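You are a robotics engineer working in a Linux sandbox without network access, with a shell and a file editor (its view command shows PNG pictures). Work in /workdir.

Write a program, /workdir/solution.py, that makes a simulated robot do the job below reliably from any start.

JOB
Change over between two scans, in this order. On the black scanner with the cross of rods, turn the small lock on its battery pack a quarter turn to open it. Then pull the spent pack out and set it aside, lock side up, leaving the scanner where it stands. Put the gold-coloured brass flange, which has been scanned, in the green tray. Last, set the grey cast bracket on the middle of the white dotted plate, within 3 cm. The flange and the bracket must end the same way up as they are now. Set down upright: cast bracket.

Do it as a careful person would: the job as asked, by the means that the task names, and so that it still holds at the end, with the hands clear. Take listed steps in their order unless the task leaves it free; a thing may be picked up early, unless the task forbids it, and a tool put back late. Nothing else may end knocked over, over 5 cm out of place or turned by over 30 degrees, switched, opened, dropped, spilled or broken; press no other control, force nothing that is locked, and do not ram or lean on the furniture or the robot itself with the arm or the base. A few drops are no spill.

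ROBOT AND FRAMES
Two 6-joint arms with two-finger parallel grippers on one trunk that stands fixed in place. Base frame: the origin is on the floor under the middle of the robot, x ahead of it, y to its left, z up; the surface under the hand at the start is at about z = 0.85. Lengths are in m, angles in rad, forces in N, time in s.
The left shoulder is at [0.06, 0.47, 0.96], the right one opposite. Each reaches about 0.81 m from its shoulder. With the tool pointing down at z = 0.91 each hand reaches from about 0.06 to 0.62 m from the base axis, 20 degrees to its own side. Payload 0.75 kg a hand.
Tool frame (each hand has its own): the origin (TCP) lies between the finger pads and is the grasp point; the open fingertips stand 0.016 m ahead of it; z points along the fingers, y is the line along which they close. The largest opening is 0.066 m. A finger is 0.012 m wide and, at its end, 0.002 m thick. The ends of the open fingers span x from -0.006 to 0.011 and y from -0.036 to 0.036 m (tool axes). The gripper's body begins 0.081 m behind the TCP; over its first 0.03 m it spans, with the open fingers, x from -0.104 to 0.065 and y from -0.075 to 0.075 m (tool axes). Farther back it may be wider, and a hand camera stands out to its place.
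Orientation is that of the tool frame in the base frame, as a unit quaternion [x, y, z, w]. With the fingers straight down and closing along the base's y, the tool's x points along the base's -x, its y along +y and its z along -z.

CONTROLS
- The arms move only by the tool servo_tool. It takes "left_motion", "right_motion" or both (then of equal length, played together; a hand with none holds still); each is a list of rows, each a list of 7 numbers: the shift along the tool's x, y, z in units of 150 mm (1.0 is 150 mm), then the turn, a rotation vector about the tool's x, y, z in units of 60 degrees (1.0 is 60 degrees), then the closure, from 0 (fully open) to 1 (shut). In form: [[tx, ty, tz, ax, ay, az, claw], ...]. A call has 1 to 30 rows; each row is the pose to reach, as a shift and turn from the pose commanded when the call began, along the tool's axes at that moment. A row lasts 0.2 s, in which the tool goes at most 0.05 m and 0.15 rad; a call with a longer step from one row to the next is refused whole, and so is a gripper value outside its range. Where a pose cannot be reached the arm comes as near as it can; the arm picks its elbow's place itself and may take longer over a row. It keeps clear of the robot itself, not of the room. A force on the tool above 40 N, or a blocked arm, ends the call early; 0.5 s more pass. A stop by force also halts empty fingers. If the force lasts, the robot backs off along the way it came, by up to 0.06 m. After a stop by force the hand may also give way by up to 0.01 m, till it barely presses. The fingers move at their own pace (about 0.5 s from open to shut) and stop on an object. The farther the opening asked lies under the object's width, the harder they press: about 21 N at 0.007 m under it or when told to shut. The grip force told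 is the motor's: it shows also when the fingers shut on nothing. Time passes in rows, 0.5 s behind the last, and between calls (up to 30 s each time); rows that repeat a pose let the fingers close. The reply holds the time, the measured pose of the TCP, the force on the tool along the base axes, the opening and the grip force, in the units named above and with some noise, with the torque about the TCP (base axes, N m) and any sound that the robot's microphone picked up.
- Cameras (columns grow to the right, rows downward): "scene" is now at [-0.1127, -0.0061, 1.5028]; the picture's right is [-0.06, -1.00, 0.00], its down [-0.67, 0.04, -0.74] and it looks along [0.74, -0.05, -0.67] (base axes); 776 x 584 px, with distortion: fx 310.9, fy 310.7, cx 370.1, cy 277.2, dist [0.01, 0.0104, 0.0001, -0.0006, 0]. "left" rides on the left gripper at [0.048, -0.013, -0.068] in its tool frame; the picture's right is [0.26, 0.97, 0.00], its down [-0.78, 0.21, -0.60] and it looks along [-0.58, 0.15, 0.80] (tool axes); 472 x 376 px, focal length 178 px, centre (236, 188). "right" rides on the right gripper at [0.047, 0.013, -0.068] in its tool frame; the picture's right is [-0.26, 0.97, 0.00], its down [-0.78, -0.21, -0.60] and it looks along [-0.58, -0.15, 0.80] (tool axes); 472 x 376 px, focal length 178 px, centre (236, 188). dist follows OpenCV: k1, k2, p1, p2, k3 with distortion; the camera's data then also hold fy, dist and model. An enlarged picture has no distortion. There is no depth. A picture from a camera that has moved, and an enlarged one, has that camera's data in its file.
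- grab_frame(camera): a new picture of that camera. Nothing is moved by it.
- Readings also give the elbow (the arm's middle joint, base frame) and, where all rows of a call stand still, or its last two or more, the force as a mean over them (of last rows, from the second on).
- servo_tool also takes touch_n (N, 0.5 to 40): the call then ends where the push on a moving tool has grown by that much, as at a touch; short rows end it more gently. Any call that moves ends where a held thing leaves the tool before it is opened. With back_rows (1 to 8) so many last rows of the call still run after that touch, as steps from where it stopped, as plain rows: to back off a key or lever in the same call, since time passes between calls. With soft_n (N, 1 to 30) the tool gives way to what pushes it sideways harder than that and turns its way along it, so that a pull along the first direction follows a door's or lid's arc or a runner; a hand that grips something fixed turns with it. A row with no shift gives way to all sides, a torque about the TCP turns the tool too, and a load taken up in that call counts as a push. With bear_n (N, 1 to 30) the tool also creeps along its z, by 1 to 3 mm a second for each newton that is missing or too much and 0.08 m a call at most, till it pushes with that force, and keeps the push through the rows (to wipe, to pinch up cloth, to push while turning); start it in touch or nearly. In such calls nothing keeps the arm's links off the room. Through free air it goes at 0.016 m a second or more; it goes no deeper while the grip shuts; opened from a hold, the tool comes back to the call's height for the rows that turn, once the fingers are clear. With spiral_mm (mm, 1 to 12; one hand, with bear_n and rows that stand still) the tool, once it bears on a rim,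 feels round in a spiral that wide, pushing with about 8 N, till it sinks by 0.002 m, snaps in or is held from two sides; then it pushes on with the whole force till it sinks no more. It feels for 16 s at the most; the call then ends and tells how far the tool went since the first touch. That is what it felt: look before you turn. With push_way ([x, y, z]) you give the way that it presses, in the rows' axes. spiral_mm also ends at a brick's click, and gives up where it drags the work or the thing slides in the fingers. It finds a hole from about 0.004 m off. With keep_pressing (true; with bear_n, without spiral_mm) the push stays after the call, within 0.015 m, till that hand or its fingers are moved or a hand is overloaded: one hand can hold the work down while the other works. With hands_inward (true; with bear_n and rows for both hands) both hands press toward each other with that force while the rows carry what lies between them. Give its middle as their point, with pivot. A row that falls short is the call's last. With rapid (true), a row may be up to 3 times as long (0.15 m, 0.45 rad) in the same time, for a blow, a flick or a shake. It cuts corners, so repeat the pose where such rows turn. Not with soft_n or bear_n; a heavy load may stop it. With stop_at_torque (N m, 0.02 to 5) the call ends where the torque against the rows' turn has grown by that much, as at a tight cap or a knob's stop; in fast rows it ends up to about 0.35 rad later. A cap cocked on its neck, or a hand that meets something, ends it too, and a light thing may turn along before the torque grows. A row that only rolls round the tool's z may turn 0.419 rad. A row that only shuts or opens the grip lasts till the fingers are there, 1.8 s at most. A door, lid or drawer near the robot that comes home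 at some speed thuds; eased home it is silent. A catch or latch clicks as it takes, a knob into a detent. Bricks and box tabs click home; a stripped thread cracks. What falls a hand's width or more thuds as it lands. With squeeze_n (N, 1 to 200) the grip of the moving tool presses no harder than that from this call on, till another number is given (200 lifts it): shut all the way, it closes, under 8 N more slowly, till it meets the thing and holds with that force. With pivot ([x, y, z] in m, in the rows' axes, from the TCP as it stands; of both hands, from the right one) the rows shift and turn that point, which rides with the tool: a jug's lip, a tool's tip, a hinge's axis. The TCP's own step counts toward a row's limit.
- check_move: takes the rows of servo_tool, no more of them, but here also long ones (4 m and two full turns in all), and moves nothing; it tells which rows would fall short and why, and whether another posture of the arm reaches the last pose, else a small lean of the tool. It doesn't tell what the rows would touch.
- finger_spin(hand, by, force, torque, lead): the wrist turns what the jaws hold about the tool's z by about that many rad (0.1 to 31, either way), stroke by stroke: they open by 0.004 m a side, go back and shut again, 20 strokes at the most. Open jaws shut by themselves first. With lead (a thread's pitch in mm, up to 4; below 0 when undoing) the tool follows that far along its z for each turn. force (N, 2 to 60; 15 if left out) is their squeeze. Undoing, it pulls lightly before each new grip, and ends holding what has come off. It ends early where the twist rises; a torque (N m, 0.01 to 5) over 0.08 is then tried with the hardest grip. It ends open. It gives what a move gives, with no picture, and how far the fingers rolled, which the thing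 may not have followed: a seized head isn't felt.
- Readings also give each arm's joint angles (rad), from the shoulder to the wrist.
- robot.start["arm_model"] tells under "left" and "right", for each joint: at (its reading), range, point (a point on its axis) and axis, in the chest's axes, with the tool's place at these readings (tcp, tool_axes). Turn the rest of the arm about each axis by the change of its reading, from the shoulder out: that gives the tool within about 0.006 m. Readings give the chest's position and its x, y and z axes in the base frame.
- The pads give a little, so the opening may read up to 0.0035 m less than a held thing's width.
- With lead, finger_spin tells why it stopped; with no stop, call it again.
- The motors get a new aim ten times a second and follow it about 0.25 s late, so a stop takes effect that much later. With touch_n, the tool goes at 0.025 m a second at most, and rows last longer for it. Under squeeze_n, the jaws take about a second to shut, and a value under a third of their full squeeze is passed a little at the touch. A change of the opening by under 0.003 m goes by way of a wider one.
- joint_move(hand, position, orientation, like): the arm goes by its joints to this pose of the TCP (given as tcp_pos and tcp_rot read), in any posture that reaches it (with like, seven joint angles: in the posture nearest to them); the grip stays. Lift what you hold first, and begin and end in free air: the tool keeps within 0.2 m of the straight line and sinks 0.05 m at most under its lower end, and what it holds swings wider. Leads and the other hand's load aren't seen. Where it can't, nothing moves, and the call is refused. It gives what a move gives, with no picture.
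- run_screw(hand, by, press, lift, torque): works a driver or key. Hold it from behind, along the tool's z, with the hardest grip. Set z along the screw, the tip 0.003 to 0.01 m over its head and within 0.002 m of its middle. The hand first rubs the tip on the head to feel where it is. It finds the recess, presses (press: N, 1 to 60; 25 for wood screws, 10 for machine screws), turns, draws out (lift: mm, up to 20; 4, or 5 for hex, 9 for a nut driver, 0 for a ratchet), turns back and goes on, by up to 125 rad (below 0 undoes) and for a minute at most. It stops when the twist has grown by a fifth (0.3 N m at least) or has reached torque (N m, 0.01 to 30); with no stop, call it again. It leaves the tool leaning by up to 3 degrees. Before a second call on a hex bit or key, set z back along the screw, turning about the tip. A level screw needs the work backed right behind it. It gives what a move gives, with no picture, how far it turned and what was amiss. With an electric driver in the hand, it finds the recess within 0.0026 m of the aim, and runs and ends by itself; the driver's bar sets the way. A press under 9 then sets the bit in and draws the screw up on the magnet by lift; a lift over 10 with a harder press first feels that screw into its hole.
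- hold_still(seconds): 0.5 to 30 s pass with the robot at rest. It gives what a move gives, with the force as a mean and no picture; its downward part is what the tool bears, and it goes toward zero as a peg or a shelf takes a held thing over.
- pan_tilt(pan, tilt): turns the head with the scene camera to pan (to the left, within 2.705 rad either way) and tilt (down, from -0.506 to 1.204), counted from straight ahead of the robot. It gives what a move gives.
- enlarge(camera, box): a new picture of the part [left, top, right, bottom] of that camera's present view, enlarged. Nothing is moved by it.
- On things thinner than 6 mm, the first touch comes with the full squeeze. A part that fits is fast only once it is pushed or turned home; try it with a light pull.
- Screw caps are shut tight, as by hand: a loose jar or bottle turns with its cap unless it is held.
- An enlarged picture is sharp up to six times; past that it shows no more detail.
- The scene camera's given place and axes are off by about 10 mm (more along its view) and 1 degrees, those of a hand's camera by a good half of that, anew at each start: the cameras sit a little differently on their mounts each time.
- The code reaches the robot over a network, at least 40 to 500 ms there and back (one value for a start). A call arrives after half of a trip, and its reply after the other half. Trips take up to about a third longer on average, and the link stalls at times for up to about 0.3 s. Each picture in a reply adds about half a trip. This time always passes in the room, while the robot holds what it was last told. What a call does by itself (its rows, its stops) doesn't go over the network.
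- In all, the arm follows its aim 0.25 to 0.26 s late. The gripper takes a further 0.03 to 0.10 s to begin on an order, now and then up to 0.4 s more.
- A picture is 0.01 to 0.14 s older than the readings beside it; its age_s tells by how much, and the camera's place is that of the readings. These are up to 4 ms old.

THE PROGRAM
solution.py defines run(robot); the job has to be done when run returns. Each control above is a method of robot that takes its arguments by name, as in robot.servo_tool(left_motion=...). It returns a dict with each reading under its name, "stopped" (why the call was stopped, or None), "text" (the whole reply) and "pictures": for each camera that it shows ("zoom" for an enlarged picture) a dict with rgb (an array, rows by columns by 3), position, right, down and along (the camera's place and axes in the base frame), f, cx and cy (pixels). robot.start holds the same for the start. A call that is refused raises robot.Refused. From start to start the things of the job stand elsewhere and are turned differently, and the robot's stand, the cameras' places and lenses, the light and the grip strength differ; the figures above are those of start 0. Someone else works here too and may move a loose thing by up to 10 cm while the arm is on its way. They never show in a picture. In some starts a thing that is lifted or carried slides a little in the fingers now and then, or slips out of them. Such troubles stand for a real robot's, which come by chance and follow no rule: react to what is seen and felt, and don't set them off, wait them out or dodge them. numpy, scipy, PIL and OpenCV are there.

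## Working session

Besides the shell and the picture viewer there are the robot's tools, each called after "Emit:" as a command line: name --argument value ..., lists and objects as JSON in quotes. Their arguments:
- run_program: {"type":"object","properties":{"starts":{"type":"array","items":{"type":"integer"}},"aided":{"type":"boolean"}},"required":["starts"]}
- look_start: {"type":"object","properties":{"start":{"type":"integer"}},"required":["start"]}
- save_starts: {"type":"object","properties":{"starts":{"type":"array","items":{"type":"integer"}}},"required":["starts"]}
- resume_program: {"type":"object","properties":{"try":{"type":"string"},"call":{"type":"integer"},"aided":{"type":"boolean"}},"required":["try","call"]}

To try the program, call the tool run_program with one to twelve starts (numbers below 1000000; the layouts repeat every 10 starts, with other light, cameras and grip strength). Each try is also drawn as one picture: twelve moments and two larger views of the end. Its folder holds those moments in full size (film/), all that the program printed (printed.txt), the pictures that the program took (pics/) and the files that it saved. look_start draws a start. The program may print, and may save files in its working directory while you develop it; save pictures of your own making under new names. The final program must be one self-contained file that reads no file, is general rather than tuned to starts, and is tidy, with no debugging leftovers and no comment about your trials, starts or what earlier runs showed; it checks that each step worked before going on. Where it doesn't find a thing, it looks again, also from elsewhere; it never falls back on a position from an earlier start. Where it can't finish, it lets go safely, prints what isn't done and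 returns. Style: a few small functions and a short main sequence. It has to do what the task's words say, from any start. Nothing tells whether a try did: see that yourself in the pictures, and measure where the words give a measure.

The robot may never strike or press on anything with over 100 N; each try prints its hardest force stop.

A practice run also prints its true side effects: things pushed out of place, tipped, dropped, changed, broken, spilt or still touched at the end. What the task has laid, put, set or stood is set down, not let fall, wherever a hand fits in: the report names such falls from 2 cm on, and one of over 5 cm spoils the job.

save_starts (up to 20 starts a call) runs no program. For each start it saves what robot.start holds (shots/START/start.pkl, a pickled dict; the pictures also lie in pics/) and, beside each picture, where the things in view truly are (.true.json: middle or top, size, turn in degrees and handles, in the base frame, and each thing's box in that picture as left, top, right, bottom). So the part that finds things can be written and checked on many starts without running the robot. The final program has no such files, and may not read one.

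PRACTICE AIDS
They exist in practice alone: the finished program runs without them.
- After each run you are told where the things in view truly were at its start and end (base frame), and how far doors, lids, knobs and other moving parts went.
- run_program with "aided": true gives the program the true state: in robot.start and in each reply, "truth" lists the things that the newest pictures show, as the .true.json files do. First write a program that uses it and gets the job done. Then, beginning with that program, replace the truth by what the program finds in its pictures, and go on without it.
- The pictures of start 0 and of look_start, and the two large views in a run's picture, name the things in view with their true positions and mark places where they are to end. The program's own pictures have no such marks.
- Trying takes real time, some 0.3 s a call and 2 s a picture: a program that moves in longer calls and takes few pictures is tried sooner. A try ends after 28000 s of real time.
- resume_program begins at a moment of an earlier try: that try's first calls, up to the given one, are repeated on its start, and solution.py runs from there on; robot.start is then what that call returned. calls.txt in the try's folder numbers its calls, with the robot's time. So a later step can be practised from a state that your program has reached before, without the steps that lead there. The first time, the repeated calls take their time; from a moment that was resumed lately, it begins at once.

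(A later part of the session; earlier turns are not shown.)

```bash
cd /workdir; cat dev/mk.sh; cat dev/dbg.py; cat src/a_head.py src/b_shape.py src/c_models.py
```

```text
#!/bin/bash
# usage: mk.sh test.py  -> solution.py from src + debug + test
cd /workdir; cat src/a_head.py dev/dbg.py src/[b-y]_*.py "$@" > solution.py; python3 -m py_compile solution.py && rm -rf __pycache__

import pickle, builtins
np.set_printoptions(precision=1, suppress=True, linewidth=200)
_log=[]
def _r(x):
    if isinstance(x,(float,np.floating)): return round(float(x),2)
    if isinstance(x,(list,tuple)): return [_r(y) for y in x]
    return x
def log(*a):
    with open('log.txt','a') as f: builtins.print(*[_r(x) for x in a],file=f)
def finish(): pass
def state(a, tag=''):
    L=a.last; s=a.side
    log('  ',tag,'t',L['t'],'pos',a.pose.pos/MM,'F',L[s+'_wrist_force'],'gap',a.gap*1000,L[s+'_gripper_force'])
_n=[0]
def dump(tag, views, items, k=1.0):
    ims=[]
    for view in views:
        a=(255*(view.rgb[:,:,::-1]/255.)**0.7).astype(np.uint8).copy()
        for (sh,pose),col in zip(items,itertools.cycle([(0,0,255),(0,255,0),(255,0,255),(255,255,0),(0,255,255)])):
            if pose is None: continue
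            for u in view.outline(sh,pose)[1]:
                if abs(u).max()<1e4: cv2.circle(a,(int(u[0]*16),int(u[1]*16)),10,col,-1,cv2.LINE_AA,4)
        ims.append(a)
    H=max(a.shape[0] for a in ims)
    _n[0]+=1; log('    -> d%02d'%_n[0])
    cv2.imwrite('d%02d_%s.jpg'%(_n[0],tag.replace(' ','_')), np.hstack([cv2.copyMakeBorder(a,0,H-a.shape[0],0,0,0) for a in ims]))
"""Change-over between two scans: unlock and remove the scanner's battery pack,
put the brass flange in the green tray, set the cast bracket on the dotted plate.

Things are found by fitting edge models to pictures: roughly with the head camera,
then exactly with a hand camera that is first calibrated on its own fingers.
"""
import itertools
from collections import namedtuple

import cv2
import numpy as np
from scipy import ndimage
from scipy.spatial import ConvexHull
from scipy.spatial.transform import Rotation as Rot

MM, DEG = 0.001, np.pi / 180
UP = np.array([0.0, 0.0, 1.0])
BENCH = 0.85


class Failed(Exception):
    """A step that cannot be finished."""


class Slipped(Exception):
    """The held thing has left the fingers."""


class Pose(namedtuple("Pose", "pos rot")):
    """A place and an orientation."""

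    def at(self, points):
        return self.pos + self.rot.apply(points)

    def local(self, points):
        return self.rot.inv().apply(points - self.pos)

    def times(self, other):
        return Pose(self.at(other.pos), self.rot * other.rot)

    def inverse(self):
        return Pose(self.local(np.zeros(3)), self.rot.inv())

    def shifted(self, by):
        return Pose(self.pos + by, self.rot)

    @property
    def yaw(self):
        return bearing(self.rot.apply([1, 0, 0]))

    @property
    def axis(self):
        return self.rot.apply(UP)


def turn(angle):
    return Rot.from_rotvec(angle * UP)


def wrap(angle):
    return (angle + np.pi) % (2 * np.pi) - np.pi


def length(vector):
    return np.linalg.norm(vector, axis=-1)


def bearing(vector):
    return np.arctan2(vector[1], vector[0])


def lattice(centre, half, step):
    """Points that fill a box."""
    axes = [np.linspace(-h, h, int(2 * h / step + 1.5)) for h in half]
    return centre + np.stack(np.meshgrid(*axes), -1).reshape(-1, 3)


# ---------------------------------------------------------------- edge models (in mm)

class Shape:
    """Points along the edges of convex solids and of flat marks (bright on their left)."""

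    def __init__(self, solids=(), marks=(), spacing=3.0):
        edges, self.hulls = [], []
        for corners in solids:
            hull = ConvexHull(corners)
            self.hulls.append(hull.equations * [1, 1, 1, MM])
            for face, others in enumerate(hull.neighbors):
                for k, other in enumerate(others):
                    n1, n2 = hull.equations[[face, other], :3]
                    if other > face and n1 @ n2 < 0.9999:
                        edges.append((*hull.points[np.delete(hull.simplices[face], k)], n1, n2, False))
        for line, normal in marks:
            line = np.array(line, float)
            edges += [(a, b, normal, normal, True) for a, b in zip(line, line[1:])]
        samples = []
        for a, b, *rest in edges:
            count = max(1, int(length(b - a) / spacing + 0.37))
            samples += [((a + (b - a) * (k + 0.5) / count) * MM, (b - a) / length(b - a), *rest) for k in range(count)]
        self.points, self.ways, self.n1, self.n2, self.marked = map(np.array, zip(*samples))

    def seen_from(self, eye):
        """Indices of the points that show as an edge from this place (own frame)."""
        sight = eye - self.points
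        sight /= length(sight)[:, None]
        f1, f2 = (self.n1 * sight).sum(1), (self.n2 * sight).sum(1)
        crease = (self.n1 * self.n2).sum(1) < 0.8
        seen = np.where(self.marked, f1 > 0.25, (f1 * f2 < 0) | (crease & (f1 > 0)))
        start = self.points + 2 * MM * sight
        for planes in self.hulls:
            rate = sight @ planes[:, :3].T + 1e-12
            reach = -(start @ planes[:, :3].T + planes[:, 3] + 0.2 * MM) / rate
            seen &= np.where(rate < 0, reach, 0).max(1).clip(0) > np.where(rate > 0, reach, 9).min(1)
        return np.flatnonzero(seen)


def box(xs, ys, zs):
    return np.array(list(itertools.product(xs, ys, zs)), float)


def ring(centre, radius, normal=UP, count=12):
    """A closed polygon, anticlockwise about the normal."""
    u = np.cross(normal, [0.6, 0.48, 0.64])
    angles = np.linspace(0, 2 * np.pi, count + 1)[:, None]
    return centre + radius * (np.cos(angles) * u + np.sin(angles) * np.cross(normal, u)) / length(u)


def disc(start, end, radius, count=24):
    axis = np.subtract(end, start) / length(np.subtract(end, start))
    return np.vstack([ring(centre, radius, axis, count)[1:] for centre in (start, end)])


def hole(centre, radius, count=8):
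    return ring(centre, radius, UP, count)[::-1], UP


def fingers(gap):
    """The fingers' outline as the hand camera sees it (tool frame)."""
    lines = ([(7.3, 0, 16), (-2.4, 0, 16), (-15.5, 3.6, -20)], [(13.3, 15.4, -14), (7.3, 2.3, 16)], [(-0.4, 2.3, -6), (-9.1, 4.8, -30)])
    return Shape(marks=[([(x, side * (gap / 2 / MM + y), z) for x, y, z in line][::-side], np.array([0.6, 0, -0.8]))
                        for side in (1, -1) for line in lines], spacing=1.5)


def octagon(half, y0, y1, z):
    return [(side * x, y, z) for side in (1, -1) for x, y in ((half - 4, y0), (half, y0 + 4), (half, y1 - 4), (half - 4, y1))]


# Scanner and pack: origin on the pack's top under the lock, y toward the letter A and away from the rods.
LETTER = [([(x, 12.05 + y, 0) for x, y in line], UP) for line in (
    [(6.07, 0), (1.54, 12.45), (-1.54, 12.45), (-6.07, 0), (-3.48, 0), (-2.38, 3.18), (2.38, 3.18), (3.48, 0), (6.07, 0)],
    [(1.78, 5.14), (-1.78, 5.14), (0, 10.53), (1.78, 5.14)])]
DOTS = [(ring((0, -103, -44.4) + 79 * rod + 8.4 * face, 5.1, face, 8), face) for rod in np.array([(1, 0, 0), (-1, 0, 0), UP])
        for face in np.array([(0, 1, 0), (0, -1, 0), np.cross(rod, (0, 1, 0)), np.cross((0, 1, 0), rod)], float)]
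SCANNER_EDGES = Shape(marks=LETTER + DOTS, spacing=2)
PACK_EDGES = Shape([octagon(15, -11.2, 33.4, 0) + octagon(18.3, -14.4, 36.1, -7) + octagon(18.3, -14.4, 36.1, -30)], LETTER * 3, spacing=4)
WING_EDGES = Shape([box((-9.8, 9.8), (-1.8, 1.8), (1.8, 12))], spacing=1)

# The other things: origin under their middle.
FLANGE_EDGES = Shape([disc((0, 0, 0), (0, 0, 9.5), 40, 32), disc((0, 0, 9.5), (0, 0, 40), 20)],
               [hole((0, 0, 40), 13, 16)] + [hole(turn(k * 60 * DEG).apply([30, 0, 9.5]), 3.5) for k in range(6)])
PLATE_EDGES = Shape([box((-64.8, 64.8), (-49.5, 49.5), (2, 16))],
              [hole((-51.2 + 13 * i, -27.2 + 13.4 * j, 16), 2.7, 4) for i in range(9) for j in range(6)], spacing=4)
BRACKET_EDGES = Shape([box((-44.3, 44.3), (-29.4, 29.4), (0.5, 9.6)), box((35.5, 44.3), (-29.4, 29.4), (0.5, 63.3)),
                 [(x, y, z) for y in (-4.1, 4.1) for x, z in ((-35.8, 9.6), (35.5, 9.6), (35.5, 58.1))],
                 disc((-30.8, -18.5, 9.6), (-30.8, -18.5, 16.8), 8.4), disc((35.5, 18.6, 42.5), (26, 18.6, 42.5), 8.3)])

TRAY_EDGES = Shape([box((-110, 110), (-80, 80), (1, 42.5))],
             [([(x * 106.7, y * 76.7, 42.5) for x, y in ((1, 1), (1, -1), (-1, -1), (-1, 1), (1, 1))], UP)], spacing=8)
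```

```bash
cd /workdir; cat src/d_vision.py src/e_things.py
```

```text
# ---------------------------------------------------------------- pictures

class View:
    """A picture without distortion, with its camera's place."""

    def __init__(self, picture, mount=None):
        self.rgb, self.f = picture["rgb"], picture["f"]
        self.centre = np.array([picture["cx"], picture["cy"]]) - 0.5
        self.size = np.array(self.rgb.shape[1::-1])
        axes = np.array([picture["right"], picture["down"], picture["along"]])
        self.camera = Pose(np.array(picture["position"]), Rot.from_matrix(axes.T))
        if mount:
            self.camera = self.camera.times(mount)
        self.grey = np.sqrt(self.rgb.mean(2, dtype=np.float32) / 255)
        self.slope = [ndimage.gaussian_filter(self.grey, 1.0, order=order) for order in ((0, 1), (1, 0))]

    def project(self, points):
        local = (points - self.camera.pos) @ self.camera.rot.as_matrix()
        return local[..., :2] / local[..., 2:].clip(1e-3) * self.f + self.centre

    def on_level(self, pixels, z):
        """Where the lines of sight through these pixels meet a level plane."""
        flat = (np.reshape(pixels, (-1, 2)) - self.centre) / self.f
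        rays = self.camera.rot.apply(np.c_[flat, np.ones(len(flat))])
        return self.camera.pos + rays * (z - self.camera.pos[2]) / np.minimum(rays[:, 2:], -1e-6)

    def inside(self, pixels):
        return ((pixels > 2) & (pixels < self.size - 3)).all(-1)

    def outline(self, shape, pose):
        """The shape's visible edge points, their pixels and the unit vectors across the edges."""
        index = shape.seen_from(pose.local(self.camera.pos))
        pixels = self.project(pose.at(shape.points[index]))
        way = self.project(pose.at(shape.points[index] + 1e-4 * shape.ways[index])) - pixels
        return index, pixels, way[:, ::-1] * [1, -1] / (length(way)[:, None] + 1e-9)

    def edge_maps(self, slack):
        """For 16 directions, signed and unsigned: how well an edge shows within slack pixels."""
        gx, gy = self.slope
        size = np.hypot(gx, gy) + 1e-6
        kernel = np.ones((2 * slack + 1,) * 2, np.uint8)
        maps = [cv2.dilate(size / (size + 0.008) * ((gx * np.cos(a) + gy * np.sin(a)) / size).clip(0) ** 8, kernel)
                for a in np.arange(16, dtype=np.float32) * np.pi / 8]
        return np.array(maps + [np.maximum(maps[k], maps[k - 8]) for k in range(16)])

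    def nearest_edges(self, pixels, across, marked, reach):
        """How far across each model edge the picture's edge lies, and how clear it is (0 to 1)."""
        steps = np.arange(-reach - 1, reach + 1.01, 0.5)
        where = (pixels[:, None] + steps[:, None] * across[:, None]).T[::-1]
        gx, gy = (ndimage.map_coordinates(g, where, order=1).T for g in self.slope)
        rise = gx * across[:, :1] + gy * across[:, 1:]
        rise = np.where(marked[:, None], rise, abs(rise))
        rise *= rise ** 2 / (gx ** 2 + gy ** 2 + 1e-12)
        left, mid, right = rise[:, :-4], rise[:, 2:-2], rise[:, 4:]
        clear = np.where((mid >= rise[:, 1:-3]) & (mid >= rise[:, 3:-1]), mid.clip(0), 0)
        clear /= clear + np.where(marked, 0.02, 0.008)[:, None]
        best = np.arange(len(pixels)), (clear * np.exp(-0.5 * (steps[2:-2] / reach) ** 2)).argmax(1)
        between = (right - left) / (2 * (2 * mid - left - right).clip(1e-6))
        return steps[2:-2][best[1]] + between[best].clip(-0.5, 0.5), clear[best]


def search(shape, view, spots, rots, slack, anchor=(0, 0, 0), keep=4):
    """The likeliest poses that put the shape's anchor point on one of the spots."""
    maps, found = view.edge_maps(slack), []
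    tiles = np.unique(np.floor(spots[:, :2] / (0.2 * length(spots[0] - view.camera.pos))), axis=0, return_inverse=True)[1].ravel()
    for tile, rot in itertools.product(set(tiles), rots):
        places = spots[tiles == tile] - rot.apply(anchor)
        index, _, across = view.outline(shape, Pose(places.mean(0), rot))
        layer = np.round(np.arctan2(across[:, 1], across[:, 0]) * 8 / np.pi).astype(int) % 16 + 16 * ~shape.marked[index]
        for every, kept in ((len(index) // 40 + 1, 30), (1, 1)):
            pixels = view.project(places[:, None] + rot.apply(shape.points)[index[::every]])
            u, v = np.round(pixels).clip(0, view.size - 1).astype(int).transpose(2, 0, 1)
            scores = (maps[layer[::every], v, u] * view.inside(pixels)).sum(1) / max(len(index), 1)
            places = places[np.argsort(-scores)[:kept]]
        found.append((scores.max(), Pose(places[0], rot)))
    best = []
    for _, pose in sorted(found, key=lambda item: -item[0]):
        if all(length(pose.pos - p.pos) > 0.008 or (pose.rot * p.rot.inv()).magnitude() > 0.3 for p in best):
            best.append(pose)
        if len(best) == keep:
            break
    return best


def refine(shape, views, guess, doubt, reaches=(5, 4, 3, 2, 2, 2)):
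    """Fits the pose to the edges; doubt is the guess's spread (x, y, z, then turns). Gives (match, pose)."""
    def moved(x):
        return Pose(guess.pos + x[:3] * doubt[:3], Rot.from_rotvec(x[3:] * doubt[3:]) * guess.rot)

    doubt, x, match = np.array(doubt), np.zeros(6), 0.0
    for reach in reaches:
        poses, rows = [moved(x + step) for step in np.vstack([np.zeros(6), 0.01 * np.eye(6)])], []
        for view in views:
            index, pixels, across = view.outline(shape, poses[0])
            use = view.inside(pixels)
            if use.any():
                index, pixels, across = index[use], pixels[use], across[use]
                rates = [((view.project(p.at(shape.points[index])) - pixels) * across).sum(1) / 0.01 for p in poses[1:]]
                rows.append(np.column_stack([*rates, *view.nearest_edges(pixels, across, shape.marked[index], reach)]))
        if sum(map(len, rows)) < 8:
            return 0.0, guess
        rates, off, clear = np.split(np.vstack(rows), [6, 7], axis=1)
        step = np.zeros((6, 1))
        for scale in (reach, reach / 2, reach / 3):
            weighted = rates * clear ** 2 / (1 + ((off - rates @ step) / scale) ** 2)
            step = np.linalg.solve(weighted.T @ rates + 2 * np.eye(6), weighted.T @ off - 2 * x[:, None])
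        x += step.ravel()
        match = np.mean(clear * np.exp(-0.5 * ((off - rates @ step) / 1.2) ** 2))
    return match, moved(x)



def best_fit(shape, views, guesses, doubt):
    return max((refine(shape, views, guess, doubt) for guess in guesses), key=lambda fit: fit[0], default=(0.0, None))


def enlarged(robot, camera, whole, point, focal, mount):
    """A closer picture round the point, with about this focal length."""
    half = whole.size / np.clip(focal / whole.f, 1.05, 6) / 2
    middle = np.clip(whole.project(point), half, whole.size - half)
    reply = robot.enlarge(camera=camera, box=[int(v) for v in (*(middle - half), *(middle + half))])
    return View(reply["pictures"]["zoom"], mount)


# ---------------------------------------------------------------- the things

def tinted(low, high):
    return lambda view: cv2.inRange(cv2.cvtColor(view.rgb, cv2.COLOR_RGB2HSV), (low, 80, 25), (high, 255, 255)) > 0


def white_on_dark(view):
    size = int(0.014 * view.f)
    ground = cv2.morphologyEx(view.grey, cv2.MORPH_OPEN, np.ones((size, size)))
    return (view.grey - ground > 0.15) & (cv2.blur(view.grey, (3 * size,) * 2) < 0.72)


def near_edges(view):
    return cv2.blur(np.hypot(*view.slope), (int(0.04 * view.f),) * 2) > 0.005


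class Thing:
    """level: its origin's height over the bench; hint: marks the pixels that may show its anchor point;
    yaws: the turns to try; boxes: the room it takes; holds: (point, heading of the hand, width) for gripping it."""

    def __init__(self, name, edges, level, anchor, hint, yaws, boxes, holds=()):
        self.name, self.edges, self.hint = name, edges, hint
        self.level, self.anchor, self.boxes = level * MM, np.array(anchor) * MM, np.array(boxes) * MM
        self.yaws = [turn(yaw * DEG) for yaw in yaws]
        self.holds = [(np.array(point) * MM, heading * DEG, width * MM) for point, heading, width in holds]


SCANNER = Thing("scanner", SCANNER_EDGES, 137, (0, 17, 0), white_on_dark, range(0, 360, 5),
                [[(-87, 87), (-120, 40), (-137, -25)], [(-10, 10), (-113, -93), (-25, 43)]])
PACK = Thing("battery pack", PACK_EDGES, 30, (0, 17, 0), white_on_dark, range(0, 360, 10), [[(-19, 19), (-15, 36), (-30, 12)]],
             [((0, 11, -12.5), 0, 50), ((0, 11, -12.5), 180, 50), ((0, 11, -12.5), -90, 36), ((0, 11, -12.5), 90, 36), ((0, 18, -12.5), 90, 36)])
FLANGE = Thing("flange", FLANGE_EDGES, 0, (0, 0, 20), tinted(12, 32), range(0, 60, 15), [[(-40, 40), (-40, 40), (0, 40)]],
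               [((0, 0, 25), heading, 40) for heading in range(0, 360, 20)])
BRACKET = Thing("bracket", BRACKET_EDGES, 0, (10, 0, 20), near_edges, range(0, 360, 10), [[(-45, 45), (-30, 30), (0, 64)]],
                [((13, 0, 27), 0, 8)])
PLATE = Thing("plate", PLATE_EDGES, 0, (0, 0, 16), near_edges, range(0, 180, 6), [[(-65, 65), (-50, 50), (0, 16)]])
TRAY = Thing("tray", TRAY_EDGES, 0, (0, 0, 30), tinted(42, 85), range(0, 180, 4),
             [[(-110, 110), (-80, 80), (0, 4)]] + [[xs, (-80, 80), (0, 43)] for xs in ((-110, -106), (106, 110))]
             + [[(-110, 110), ys, (0, 43)] for ys in ((-80, -76), (76, 80))])


class Head:
    """The scene camera."""

    DOUBT = [10 * MM, 10 * MM, 8 * MM, DEG, DEG, 4 * DEG]

    def __init__(self, robot):
        self.robot, self.mount, self.whole = robot, Pose(np.zeros(3), Rot.identity()), None

    def face(self, pan):
        self.robot.pan_tilt(pan=pan, tilt=0.7)
        self.robot.hold_still(seconds=0.5)
        self.whole = self.robot.grab_frame(camera="scene")["pictures"]["scene"]

    def view(self, point, focal):
        return enlarged(self.robot, "scene", View(self.whole), point, focal, self.mount)

    def find(self, thing, centres, half):
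        """Looks for the thing round these centres, then more closely at what seems to be it. Gives its pose or None."""
        rough, best = [], (0.0, None)
        for x, y, *_ in centres:
            centre = np.array([x, y, BENCH + thing.level + thing.anchor[2] + 5 * MM])
            view = self.view(centre, 850)
            spots = lattice(centre, (half, half, 0), 3.5 * MM)
            spots = spots[view.inside(view.project(spots))]
            u, v = view.project(spots).round().astype(int).T
            spots = spots[ndimage.binary_dilation(thing.hint(view))[v, u]]
            guesses = search(thing.edges, view, spots, thing.yaws, 3, thing.anchor, keep=6) if len(spots) else []
            rough += [refine(thing.edges, [view], guess, self.DOUBT) for guess in guesses]
        for match, pose in sorted(rough, key=lambda fit: -fit[0])[:3]:
            if match > 0.33 and best[0] < 0.55:
                view = self.view(pose.at(thing.anchor), 1100 if thing is TRAY else 1700)
                fit = refine(thing.edges, [view], pose, self.DOUBT, (7, 5, 4, 3, 2, 2))
                log("  head", thing.name, match, fit[0], fit[1].pos / MM, fit[1].yaw / DEG)
                best = max(best, fit, key=lambda fit: fit[0])
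        dump("head_" + thing.name, [view], [(thing.edges, best[1])])
        return Pose(best[1].pos, turn(best[1].yaw)) if best[0] > 0.4 else None

    def agree(self, seen, exact):
        """Corrects the camera's aim by a point that a hand has measured."""
        camera = View(self.whole, self.mount).camera
        seen, exact = (camera.local(point) / length(camera.local(point)) for point in (seen, exact))
        self.mount = Pose(self.mount.pos, self.mount.rot * Rot.from_rotvec(np.cross(seen, exact)))
        log("  head mount", self.mount.rot.as_rotvec() / DEG)
```

```bash
cd /workdir; cat src/f_arm.py src/g_plan.py
```

```text
# ---------------------------------------------------------------- arms

UPPER, FORE, HAND = 0.306, 0.300, 0.200             # link lengths
REACH, OPEN = 0.592, 0.066                          # shoulder to wrist, finger gap
HIGH = BENCH + 0.24                                 # the hands travel above everything on the bench
FRICTION = np.array([1.5, 13, 4, 1, 3, 1]) * 1e-3   # how far each joint trails its command
QUARTER = Rot.from_euler("y", 90 * DEG)


def pointing(heading, tilt):
    """Fingers tilted from straight down toward the heading, with the hand camera on the low side."""
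    return Rot.from_euler("ZY", [heading, np.pi - tilt])


class Arm:
    """One arm; its commands allow for the sag and the friction of its joints."""

    def __init__(self, robot, side):
        self.robot, self.side = robot, side
        self.shoulder = np.array([0.06, 0.47 if side == "left" else -0.47, 0.96])
        self.read(robot.start)
        self.command, self.heading, self.claw = self.pose, np.zeros(6), 0.0
        self.mount, self.held = None, 0.0

    def read(self, reply):
        self.pose = Pose(np.array(reply[self.side + "_tcp_pos"]), Rot.from_quat(reply[self.side + "_tcp_rot"]))
        self.gap = reply[self.side + "_finger_gap"]
        self.last = reply  # debug

    def wrist(self, pose):
        return pose.pos - HAND * pose.axis - self.shoulder

    def joints(self, pose):
        wrist = self.wrist(pose)
        bend = np.arccos(min((wrist @ wrist - UPPER ** 2 - FORE ** 2) / (2 * UPPER * FORE), 0.9999))
        dip = -np.arctan2(wrist[2], length(wrist[:2])) - np.arctan2(FORE * np.sin(bend), UPPER + FORE * np.cos(bend))
        hand = Rot.from_euler("ZY", [bearing(wrist), dip + bend]).inv() * pose.rot * QUARTER.inv()
        return np.r_[bearing(wrist), dip, bend, hand.as_euler("XYX")]

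    def tool(self, q):
        upper, fore = Rot.from_euler("ZY", q[:2]), Rot.from_euler("ZY", [q[0], q[1] + q[2]])
        rot = fore * Rot.from_euler("XYX", q[3:]) * QUARTER
        return Pose(self.shoulder + upper.apply([UPPER, 0, 0]) + fore.apply([FORE, 0, 0]) + rot.apply([0, 0, HAND]), rot)

    def within_reach(self, pose):
        """The pose, drawn back toward the shoulder if it is too far."""
        wrist = self.wrist(pose)
        return pose.shifted(wrist * [1, 1, 0] * min(0, np.sqrt(REACH ** 2 - wrist[2] ** 2) / length(wrist[:2]) - 1))

    def play(self, poses):
        """Commands the poses one after the other. Gives why it stopped early, or None."""
        for first in range(0, len(poses), 30):
            part = poses[first:first + 30]
            rows = [[*(self.command.local(p.pos) / 0.15), *((self.command.rot.inv() * p.rot).as_rotvec() / (60 * DEG)), self.claw] for p in part]
            reply = self.robot.servo_tool(**{self.side + "_motion": np.array(rows).tolist()})
            self.read(reply)
            self.command = part[-1]
            if reply["stopped"]:
                log("STOP", reply["stopped"], reply[self.side + "_wrist_force"], self.gap, self.pose.pos / MM)
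                self.command, self.heading = self.pose, np.zeros(6)
            if self.gap < 0.7 * self.held:
                self.held = 0.0
                raise Slipped
            if reply["stopped"]:
                return reply["stopped"]

    def drive(self, changes, pace):
        """Turns the joints by one change after the other; a pace of 1 is about 0.2 m/s."""
        aim, poses = self.joints(self.command), []
        for change in changes:
            heading = np.where(abs(change) > 0.002, np.sign(change), self.heading * (change != 0))
            for step, speed in (((heading - self.heading) * FRICTION, 1.0), (change, pace)):
                probe = [self.tool(aim + step * k / 4) for k in range(5)]
                size = max(max(length(a.pos - b.pos) / 0.04, (a.rot * b.rot.inv()).magnitude() / 0.13) for a, b in zip(probe, probe[1:]))
                count = int(np.ceil(4 * size / speed - 1e-6))
                poses += [self.tool(aim + step * (k + 1) / count) for k in range(count)]
                aim = aim + step
            self.heading = heading
        return self.play(poses + [self.tool(aim)])

    def move(self, *targets, pace=1.0):
        """Goes through the targets. The joints' friction can pass for a push, so one stop isn't the end."""
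        path = np.array([self.joints(target) for target in targets])
        for _ in range(3):
            stop = self.drive(np.diff([self.joints(self.pose), *path], axis=0), pace)
            if not stop:
                return
            path, pace = path[length(path - self.joints(self.pose)).argmin():], pace / 2
        raise Failed(f"the {self.side} arm is held up: {stop}")

    def settle(self, target, within=2 * MM, pace=0.5, tries=5):
        """Goes to the target; what is left is made up without the shoulder, which sticks the most."""
        self.move(target, pace=pace)
        free = np.eye(6)[[0, 2, 4]]
        for _ in range(tries):
            q, miss = self.joints(self.pose), target.pos - self.pose.pos
            if length(miss) < within:
                break
            rates = np.column_stack([(self.tool(q + 1e-3 * joint).pos - self.tool(q).pos) / 1e-3 for joint in free])
            self.drive([np.linalg.solve(rates, miss) @ free if length(miss) < 8 * MM else self.joints(target) - q], pace)
        log("  settle", (self.pose.pos - target.pos) / MM, (self.pose.rot * target.rot.inv()).as_rotvec() / DEG)

    def travel(self, target):
        """Goes up, across and down to the target, unless that is close by."""
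        close = length(target.pos - self.pose.pos) < 0.06 and (target.rot * self.pose.rot.inv()).magnitude() < 20 * DEG
        self.move(*(self.within_reach(p.shifted(UP * max(0, HIGH - p.pos[2]))) for p in (self.pose, target) if not close), target)

    def backed(self, pose, by):
        """The pose from which the fingers come in to this one."""
        return self.within_reach(pose.shifted(by * (0.25 * UP - pose.axis)))

    def stand(self, heading, out, tilt=0.0):
        return Pose(self.shoulder + turn(heading).apply([out, 0, 0.17]), pointing(heading, tilt))

    def park(self):
        """Draws the hand in, and only then swings it: the left one may begin behind the monitor."""
        drawn_in = self.stand(self.joints(self.pose)[0], 0.15)
        self.travel(drawn_in)
        self.move(self.stand(-55 * DEG if self.side == "left" else 0.0, 0.15))

    def open(self, gap=OPEN):
        self.claw, self.held = 1 - gap / OPEN, 0.0
        self.play([self.command] * 3)

    def shut(self):
        self.claw = 1.0
        for _ in range(2):
            if not self.play([self.command] * 3):
                break
        return self.gap

    def picture(self):
        return View(self.robot.grab_frame(camera=self.side)["pictures"][self.side], self.mount)

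    def closer(self, whole, point, focal):
        return enlarged(self.robot, self.side, whole, point, focal, self.mount)

    def calibrate(self):
        """Finds how the hand camera sits on its mount, from where it shows the fingers."""
        shape, heading = fingers(self.gap), self.joints(self.pose)[0]
        for tilt in (60, 20, 85):
            self.move(self.stand(heading, 0.3, tilt * DEG))
            whole = self.picture()
            guesses = search(shape, whole, lattice(self.pose.pos, [0.015] * 3, 1.5 * MM), [self.pose.rot], 3)
            views = [whole, self.closer(whole, self.pose.pos, 320)]
            match, seen = best_fit(shape, views, guesses, [6 * MM] * 3 + [0.6 * DEG] * 3)
            log("fingers", self.side, match)
            if match > 0.42:
                self.mount = whole.camera.inverse().times(self.pose).times(seen.inverse()).times(whole.camera)
                log("mount", self.side, self.mount.pos / MM, self.mount.rot.as_rotvec() / DEG)
                return
        raise Failed(f"the {self.side} hand camera doesn't show the fingers")

    def locate(self, thing, guess, half):
        """The upright thing's exact pose as this hand sees it within half of the guess, or None."""
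        doubt, whole = [8 * MM] * 3 + [3 * DEG] * 3, self.picture()
        spots = lattice(guess.pos, (half, half, min(half, 0.016)), 2.5 * MM)
        guesses = search(thing.edges, whole, spots, [turn(guess.yaw + k * 4 * DEG) for k in range(-2, 3)], 2)
        _, pose = best_fit(thing.edges, [whole], guesses, doubt)
        close = self.closer(whole, pose.at(thing.anchor), 480 if thing in (SCANNER, PACK) else 260)
        match, pose = refine(thing.edges, [whole, close], pose, doubt)
        lean = Rot.from_rotvec(np.cross(pose.axis, UP))
        log("  hand", thing.name, match, pose.pos / MM, pose.yaw / DEG, "lean", lean.as_rotvec() / DEG, "off", (pose.pos - guess.pos) / MM)
        dump("hand_" + thing.name, [whole, close], [(thing.edges, pose)])
        if match > 0.33 and lean.magnitude() < 12 * DEG:
            return Pose(self.pose.pos + lean.apply(pose.pos - self.pose.pos), turn(pose.yaw))


# ---------------------------------------------------------------- planning

PAD = np.array([2, 0, 9]) * MM      # the part of the fingers that grips
HAND_POINTS = MM * np.vstack([lattice(centre, half, 14) for centre, half in (
    ((-1, 0, -22), (14, 45, 6)), ((-2, 0, -55), (22, 60, 14)), ((1, 0, -92), (32, 75, 16)),     # fingers and their rail
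    ((53, 0, -77), (8, 22, 8)), ((-83, 0, -108), (24, 22, 20)))])                               # cameras


def clearance(points, room):
    """How near the points come to the room's boxes; below zero inside one."""
    least = np.inf
    for pose, boxes in room:
        local = pose.local(points)[:, None]
        outside = np.maximum(boxes[..., 0] - local, local - boxes[..., 1])
        least = min(least, (length(outside.clip(0)) + outside.max(-1).clip(max=0)).min())
    return least


def strain(arm, pose):
    """Grows as the arm nears its limits."""
    far = length(arm.wrist(pose))
    if far > REACH + 1e-6:
        return np.inf
    q = arm.joints(pose)
    return (max(0, far - 0.56) / 0.02) ** 2 + 0.5 * q[3] ** 2 + 0.05 * q[5] ** 2 if (abs(q[3:]) < (2, 2.1, 2.9)).all() else np.inf


def crowding(pose, room):
    """Grows as the hand nears anything."""
    return (max(0, 0.025 - clearance(pose.at(HAND_POINTS), room)) / 0.008) ** 2


def cheapest(options, extra):
    """Of (cost, option) pairs, the pair that is cheapest with its extra cost, which is slow to work out."""
    best = np.inf, None
    for cost, option in sorted(options, key=lambda pair: pair[0]):
        if cost >= best[0]:
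            break
        best = min(best, (cost + extra(option), option), key=lambda pair: pair[0])
    return best


def pinch(scanner, axis, side, angle):
    """The hand along the axis with its fingertips on the lock's wing, which stands at this angle."""
    across = side * np.cross(axis, turn(scanner.yaw + angle).apply([1, 0, 0]))
    across /= length(across)
    rot = Rot.from_matrix(np.column_stack([np.cross(across, axis), across, axis]))
    height = 3 * MM + abs(rot.apply(np.diag([4, 3, 0]) * MM)[:2, 2]).sum()
    return Pose(scanner.pos + UP * height + axis * [2 * MM, 2 * MM, 0] - rot.apply([2.5 * MM, 0, 16 * MM]), rot)


def plan_pinch(arm, scanner, room):
    """The (axis, side) for turning the lock by a roll of the hand; the wrist keeps right of the monitor."""
    def poses(option):
        return [pinch(scanner, *option, angle * DEG) for angle in (0, 45, 95)]

    options = []
    for aside, tilt, side in itertools.product((10, 20, 30), range(0, 54, 2), (1, -1)):
        option = pointing(bearing(scanner.pos - arm.shoulder) + aside * DEG, tilt * DEG).apply(UP), side
        wraps = np.ptp([arm.joints(pose)[5] for pose in poses(option)]) > np.pi
        options.append((np.inf if wraps else (tilt / 20) ** 2 + max(strain(arm, pose) for pose in poses(option)), option))
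    cost, option = cheapest(options, lambda option: max(crowding(pose, room) for pose in poses(option)))
    log("plan pinch", cost, option and (np.arccos(-option[0][2]) / DEG, bearing(option[0]) / DEG, option[1]), option and [clearance(p.at(HAND_POINTS), room) / MM for p in poses(option)])
    if option is None:
        raise Failed("the lock is out of reach")
    return option


def grips(thing):
    """(cost, hand in the thing's frame, width) for all ways to grip it; the bracket is gripped clear of its wall."""
    for (point, heading, width), tilt in itertools.product(thing.holds, range(16 if thing is BRACKET else 0, 54, 3)):
        for roll in (0, np.pi) if thing is BRACKET else (0,):
            rot = pointing(heading, tilt * DEG) * turn(roll)
            yield (tilt / 25) ** 2 + roll / 4 + (width > 0.045), Pose(point - rot.apply(PAD), rot), width


def puts(arm, pose, take, goals):
    """(cost, hand) for the ways to set a thing, taken like this, on one of the (cost, origin, headroom) goals."""
    lean = bearing(take.rot.apply([-0.01, 0, 1]))
    for (cost, origin, headroom), aside in itertools.product(goals, (-40, -20, 0, 20, 40)):
        twist = turn(bearing(origin - arm.shoulder) + aside * DEG - lean)
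        put = Pose(origin + twist.apply(take.pos - pose.pos), twist * take.rot)
        yield cost + strain(arm, put.shifted(UP * headroom)), put


def plan_grip(arms, thing, pose, goals, room):
    """The (arm, hand in the thing's frame, width) that suits both taking the thing and setting it down."""
    def extra(option):
        take = pose.times(option[1])
        return crowding(take, room) + cheapest(puts(option[0], pose, take, goals), lambda put: crowding(put, room))[0]

    options = [(cost + strain(arm, pose.times(grip).shifted(UP * 0.01)), (arm, grip, width)) for arm in arms for cost, grip, width in grips(thing)]
    cost, option = cheapest(options, extra)
    log("plan grip", thing.name, cost, option and (option[0].side, np.arccos(-option[1].axis[2]) / DEG, bearing(pose.times(option[1]).axis) / DEG, option[2], clearance(pose.times(option[1]).at(HAND_POINTS), room) / MM))
    if option is None:
        raise Failed(f"the {thing.name} is out of reach")
    return option


def route(arm, put, load, room):
    """The lowest way from here to above put on which the hand and its load (points, tool frame) stay clear, or None."""
    start = arm.pose
    about = (arm.joints(put) - arm.joints(start)) @ [1, 0, 0, 0, 0, -1]
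    twist = about + wrap((put.rot * start.rot.inv()).as_rotvec()[2] - about)
    count = 2 + int(max(length(put.pos - start.pos) / 0.03, abs(twist) / 0.25))
    for top in max(start.pos[2], put.pos[2] + 0.02) + np.arange(0, 0.1, 0.01):
        way = [arm.within_reach(Pose(np.r_[(start.pos + part * (put.pos - start.pos))[:2], top], turn(part * twist) * start.rot))
               for part in np.linspace(0, 1, count)]
        if all(clearance(pose.at(load), room) > 0.014 and clearance(pose.at(HAND_POINTS), room) > 0.003 for pose in way):
            smooth = abs(np.diff([arm.joints(pose) for pose in way], axis=0)).max() < 1
            return way if smooth and length((way[-1].pos - put.pos)[:2]) < 0.008 else None
```

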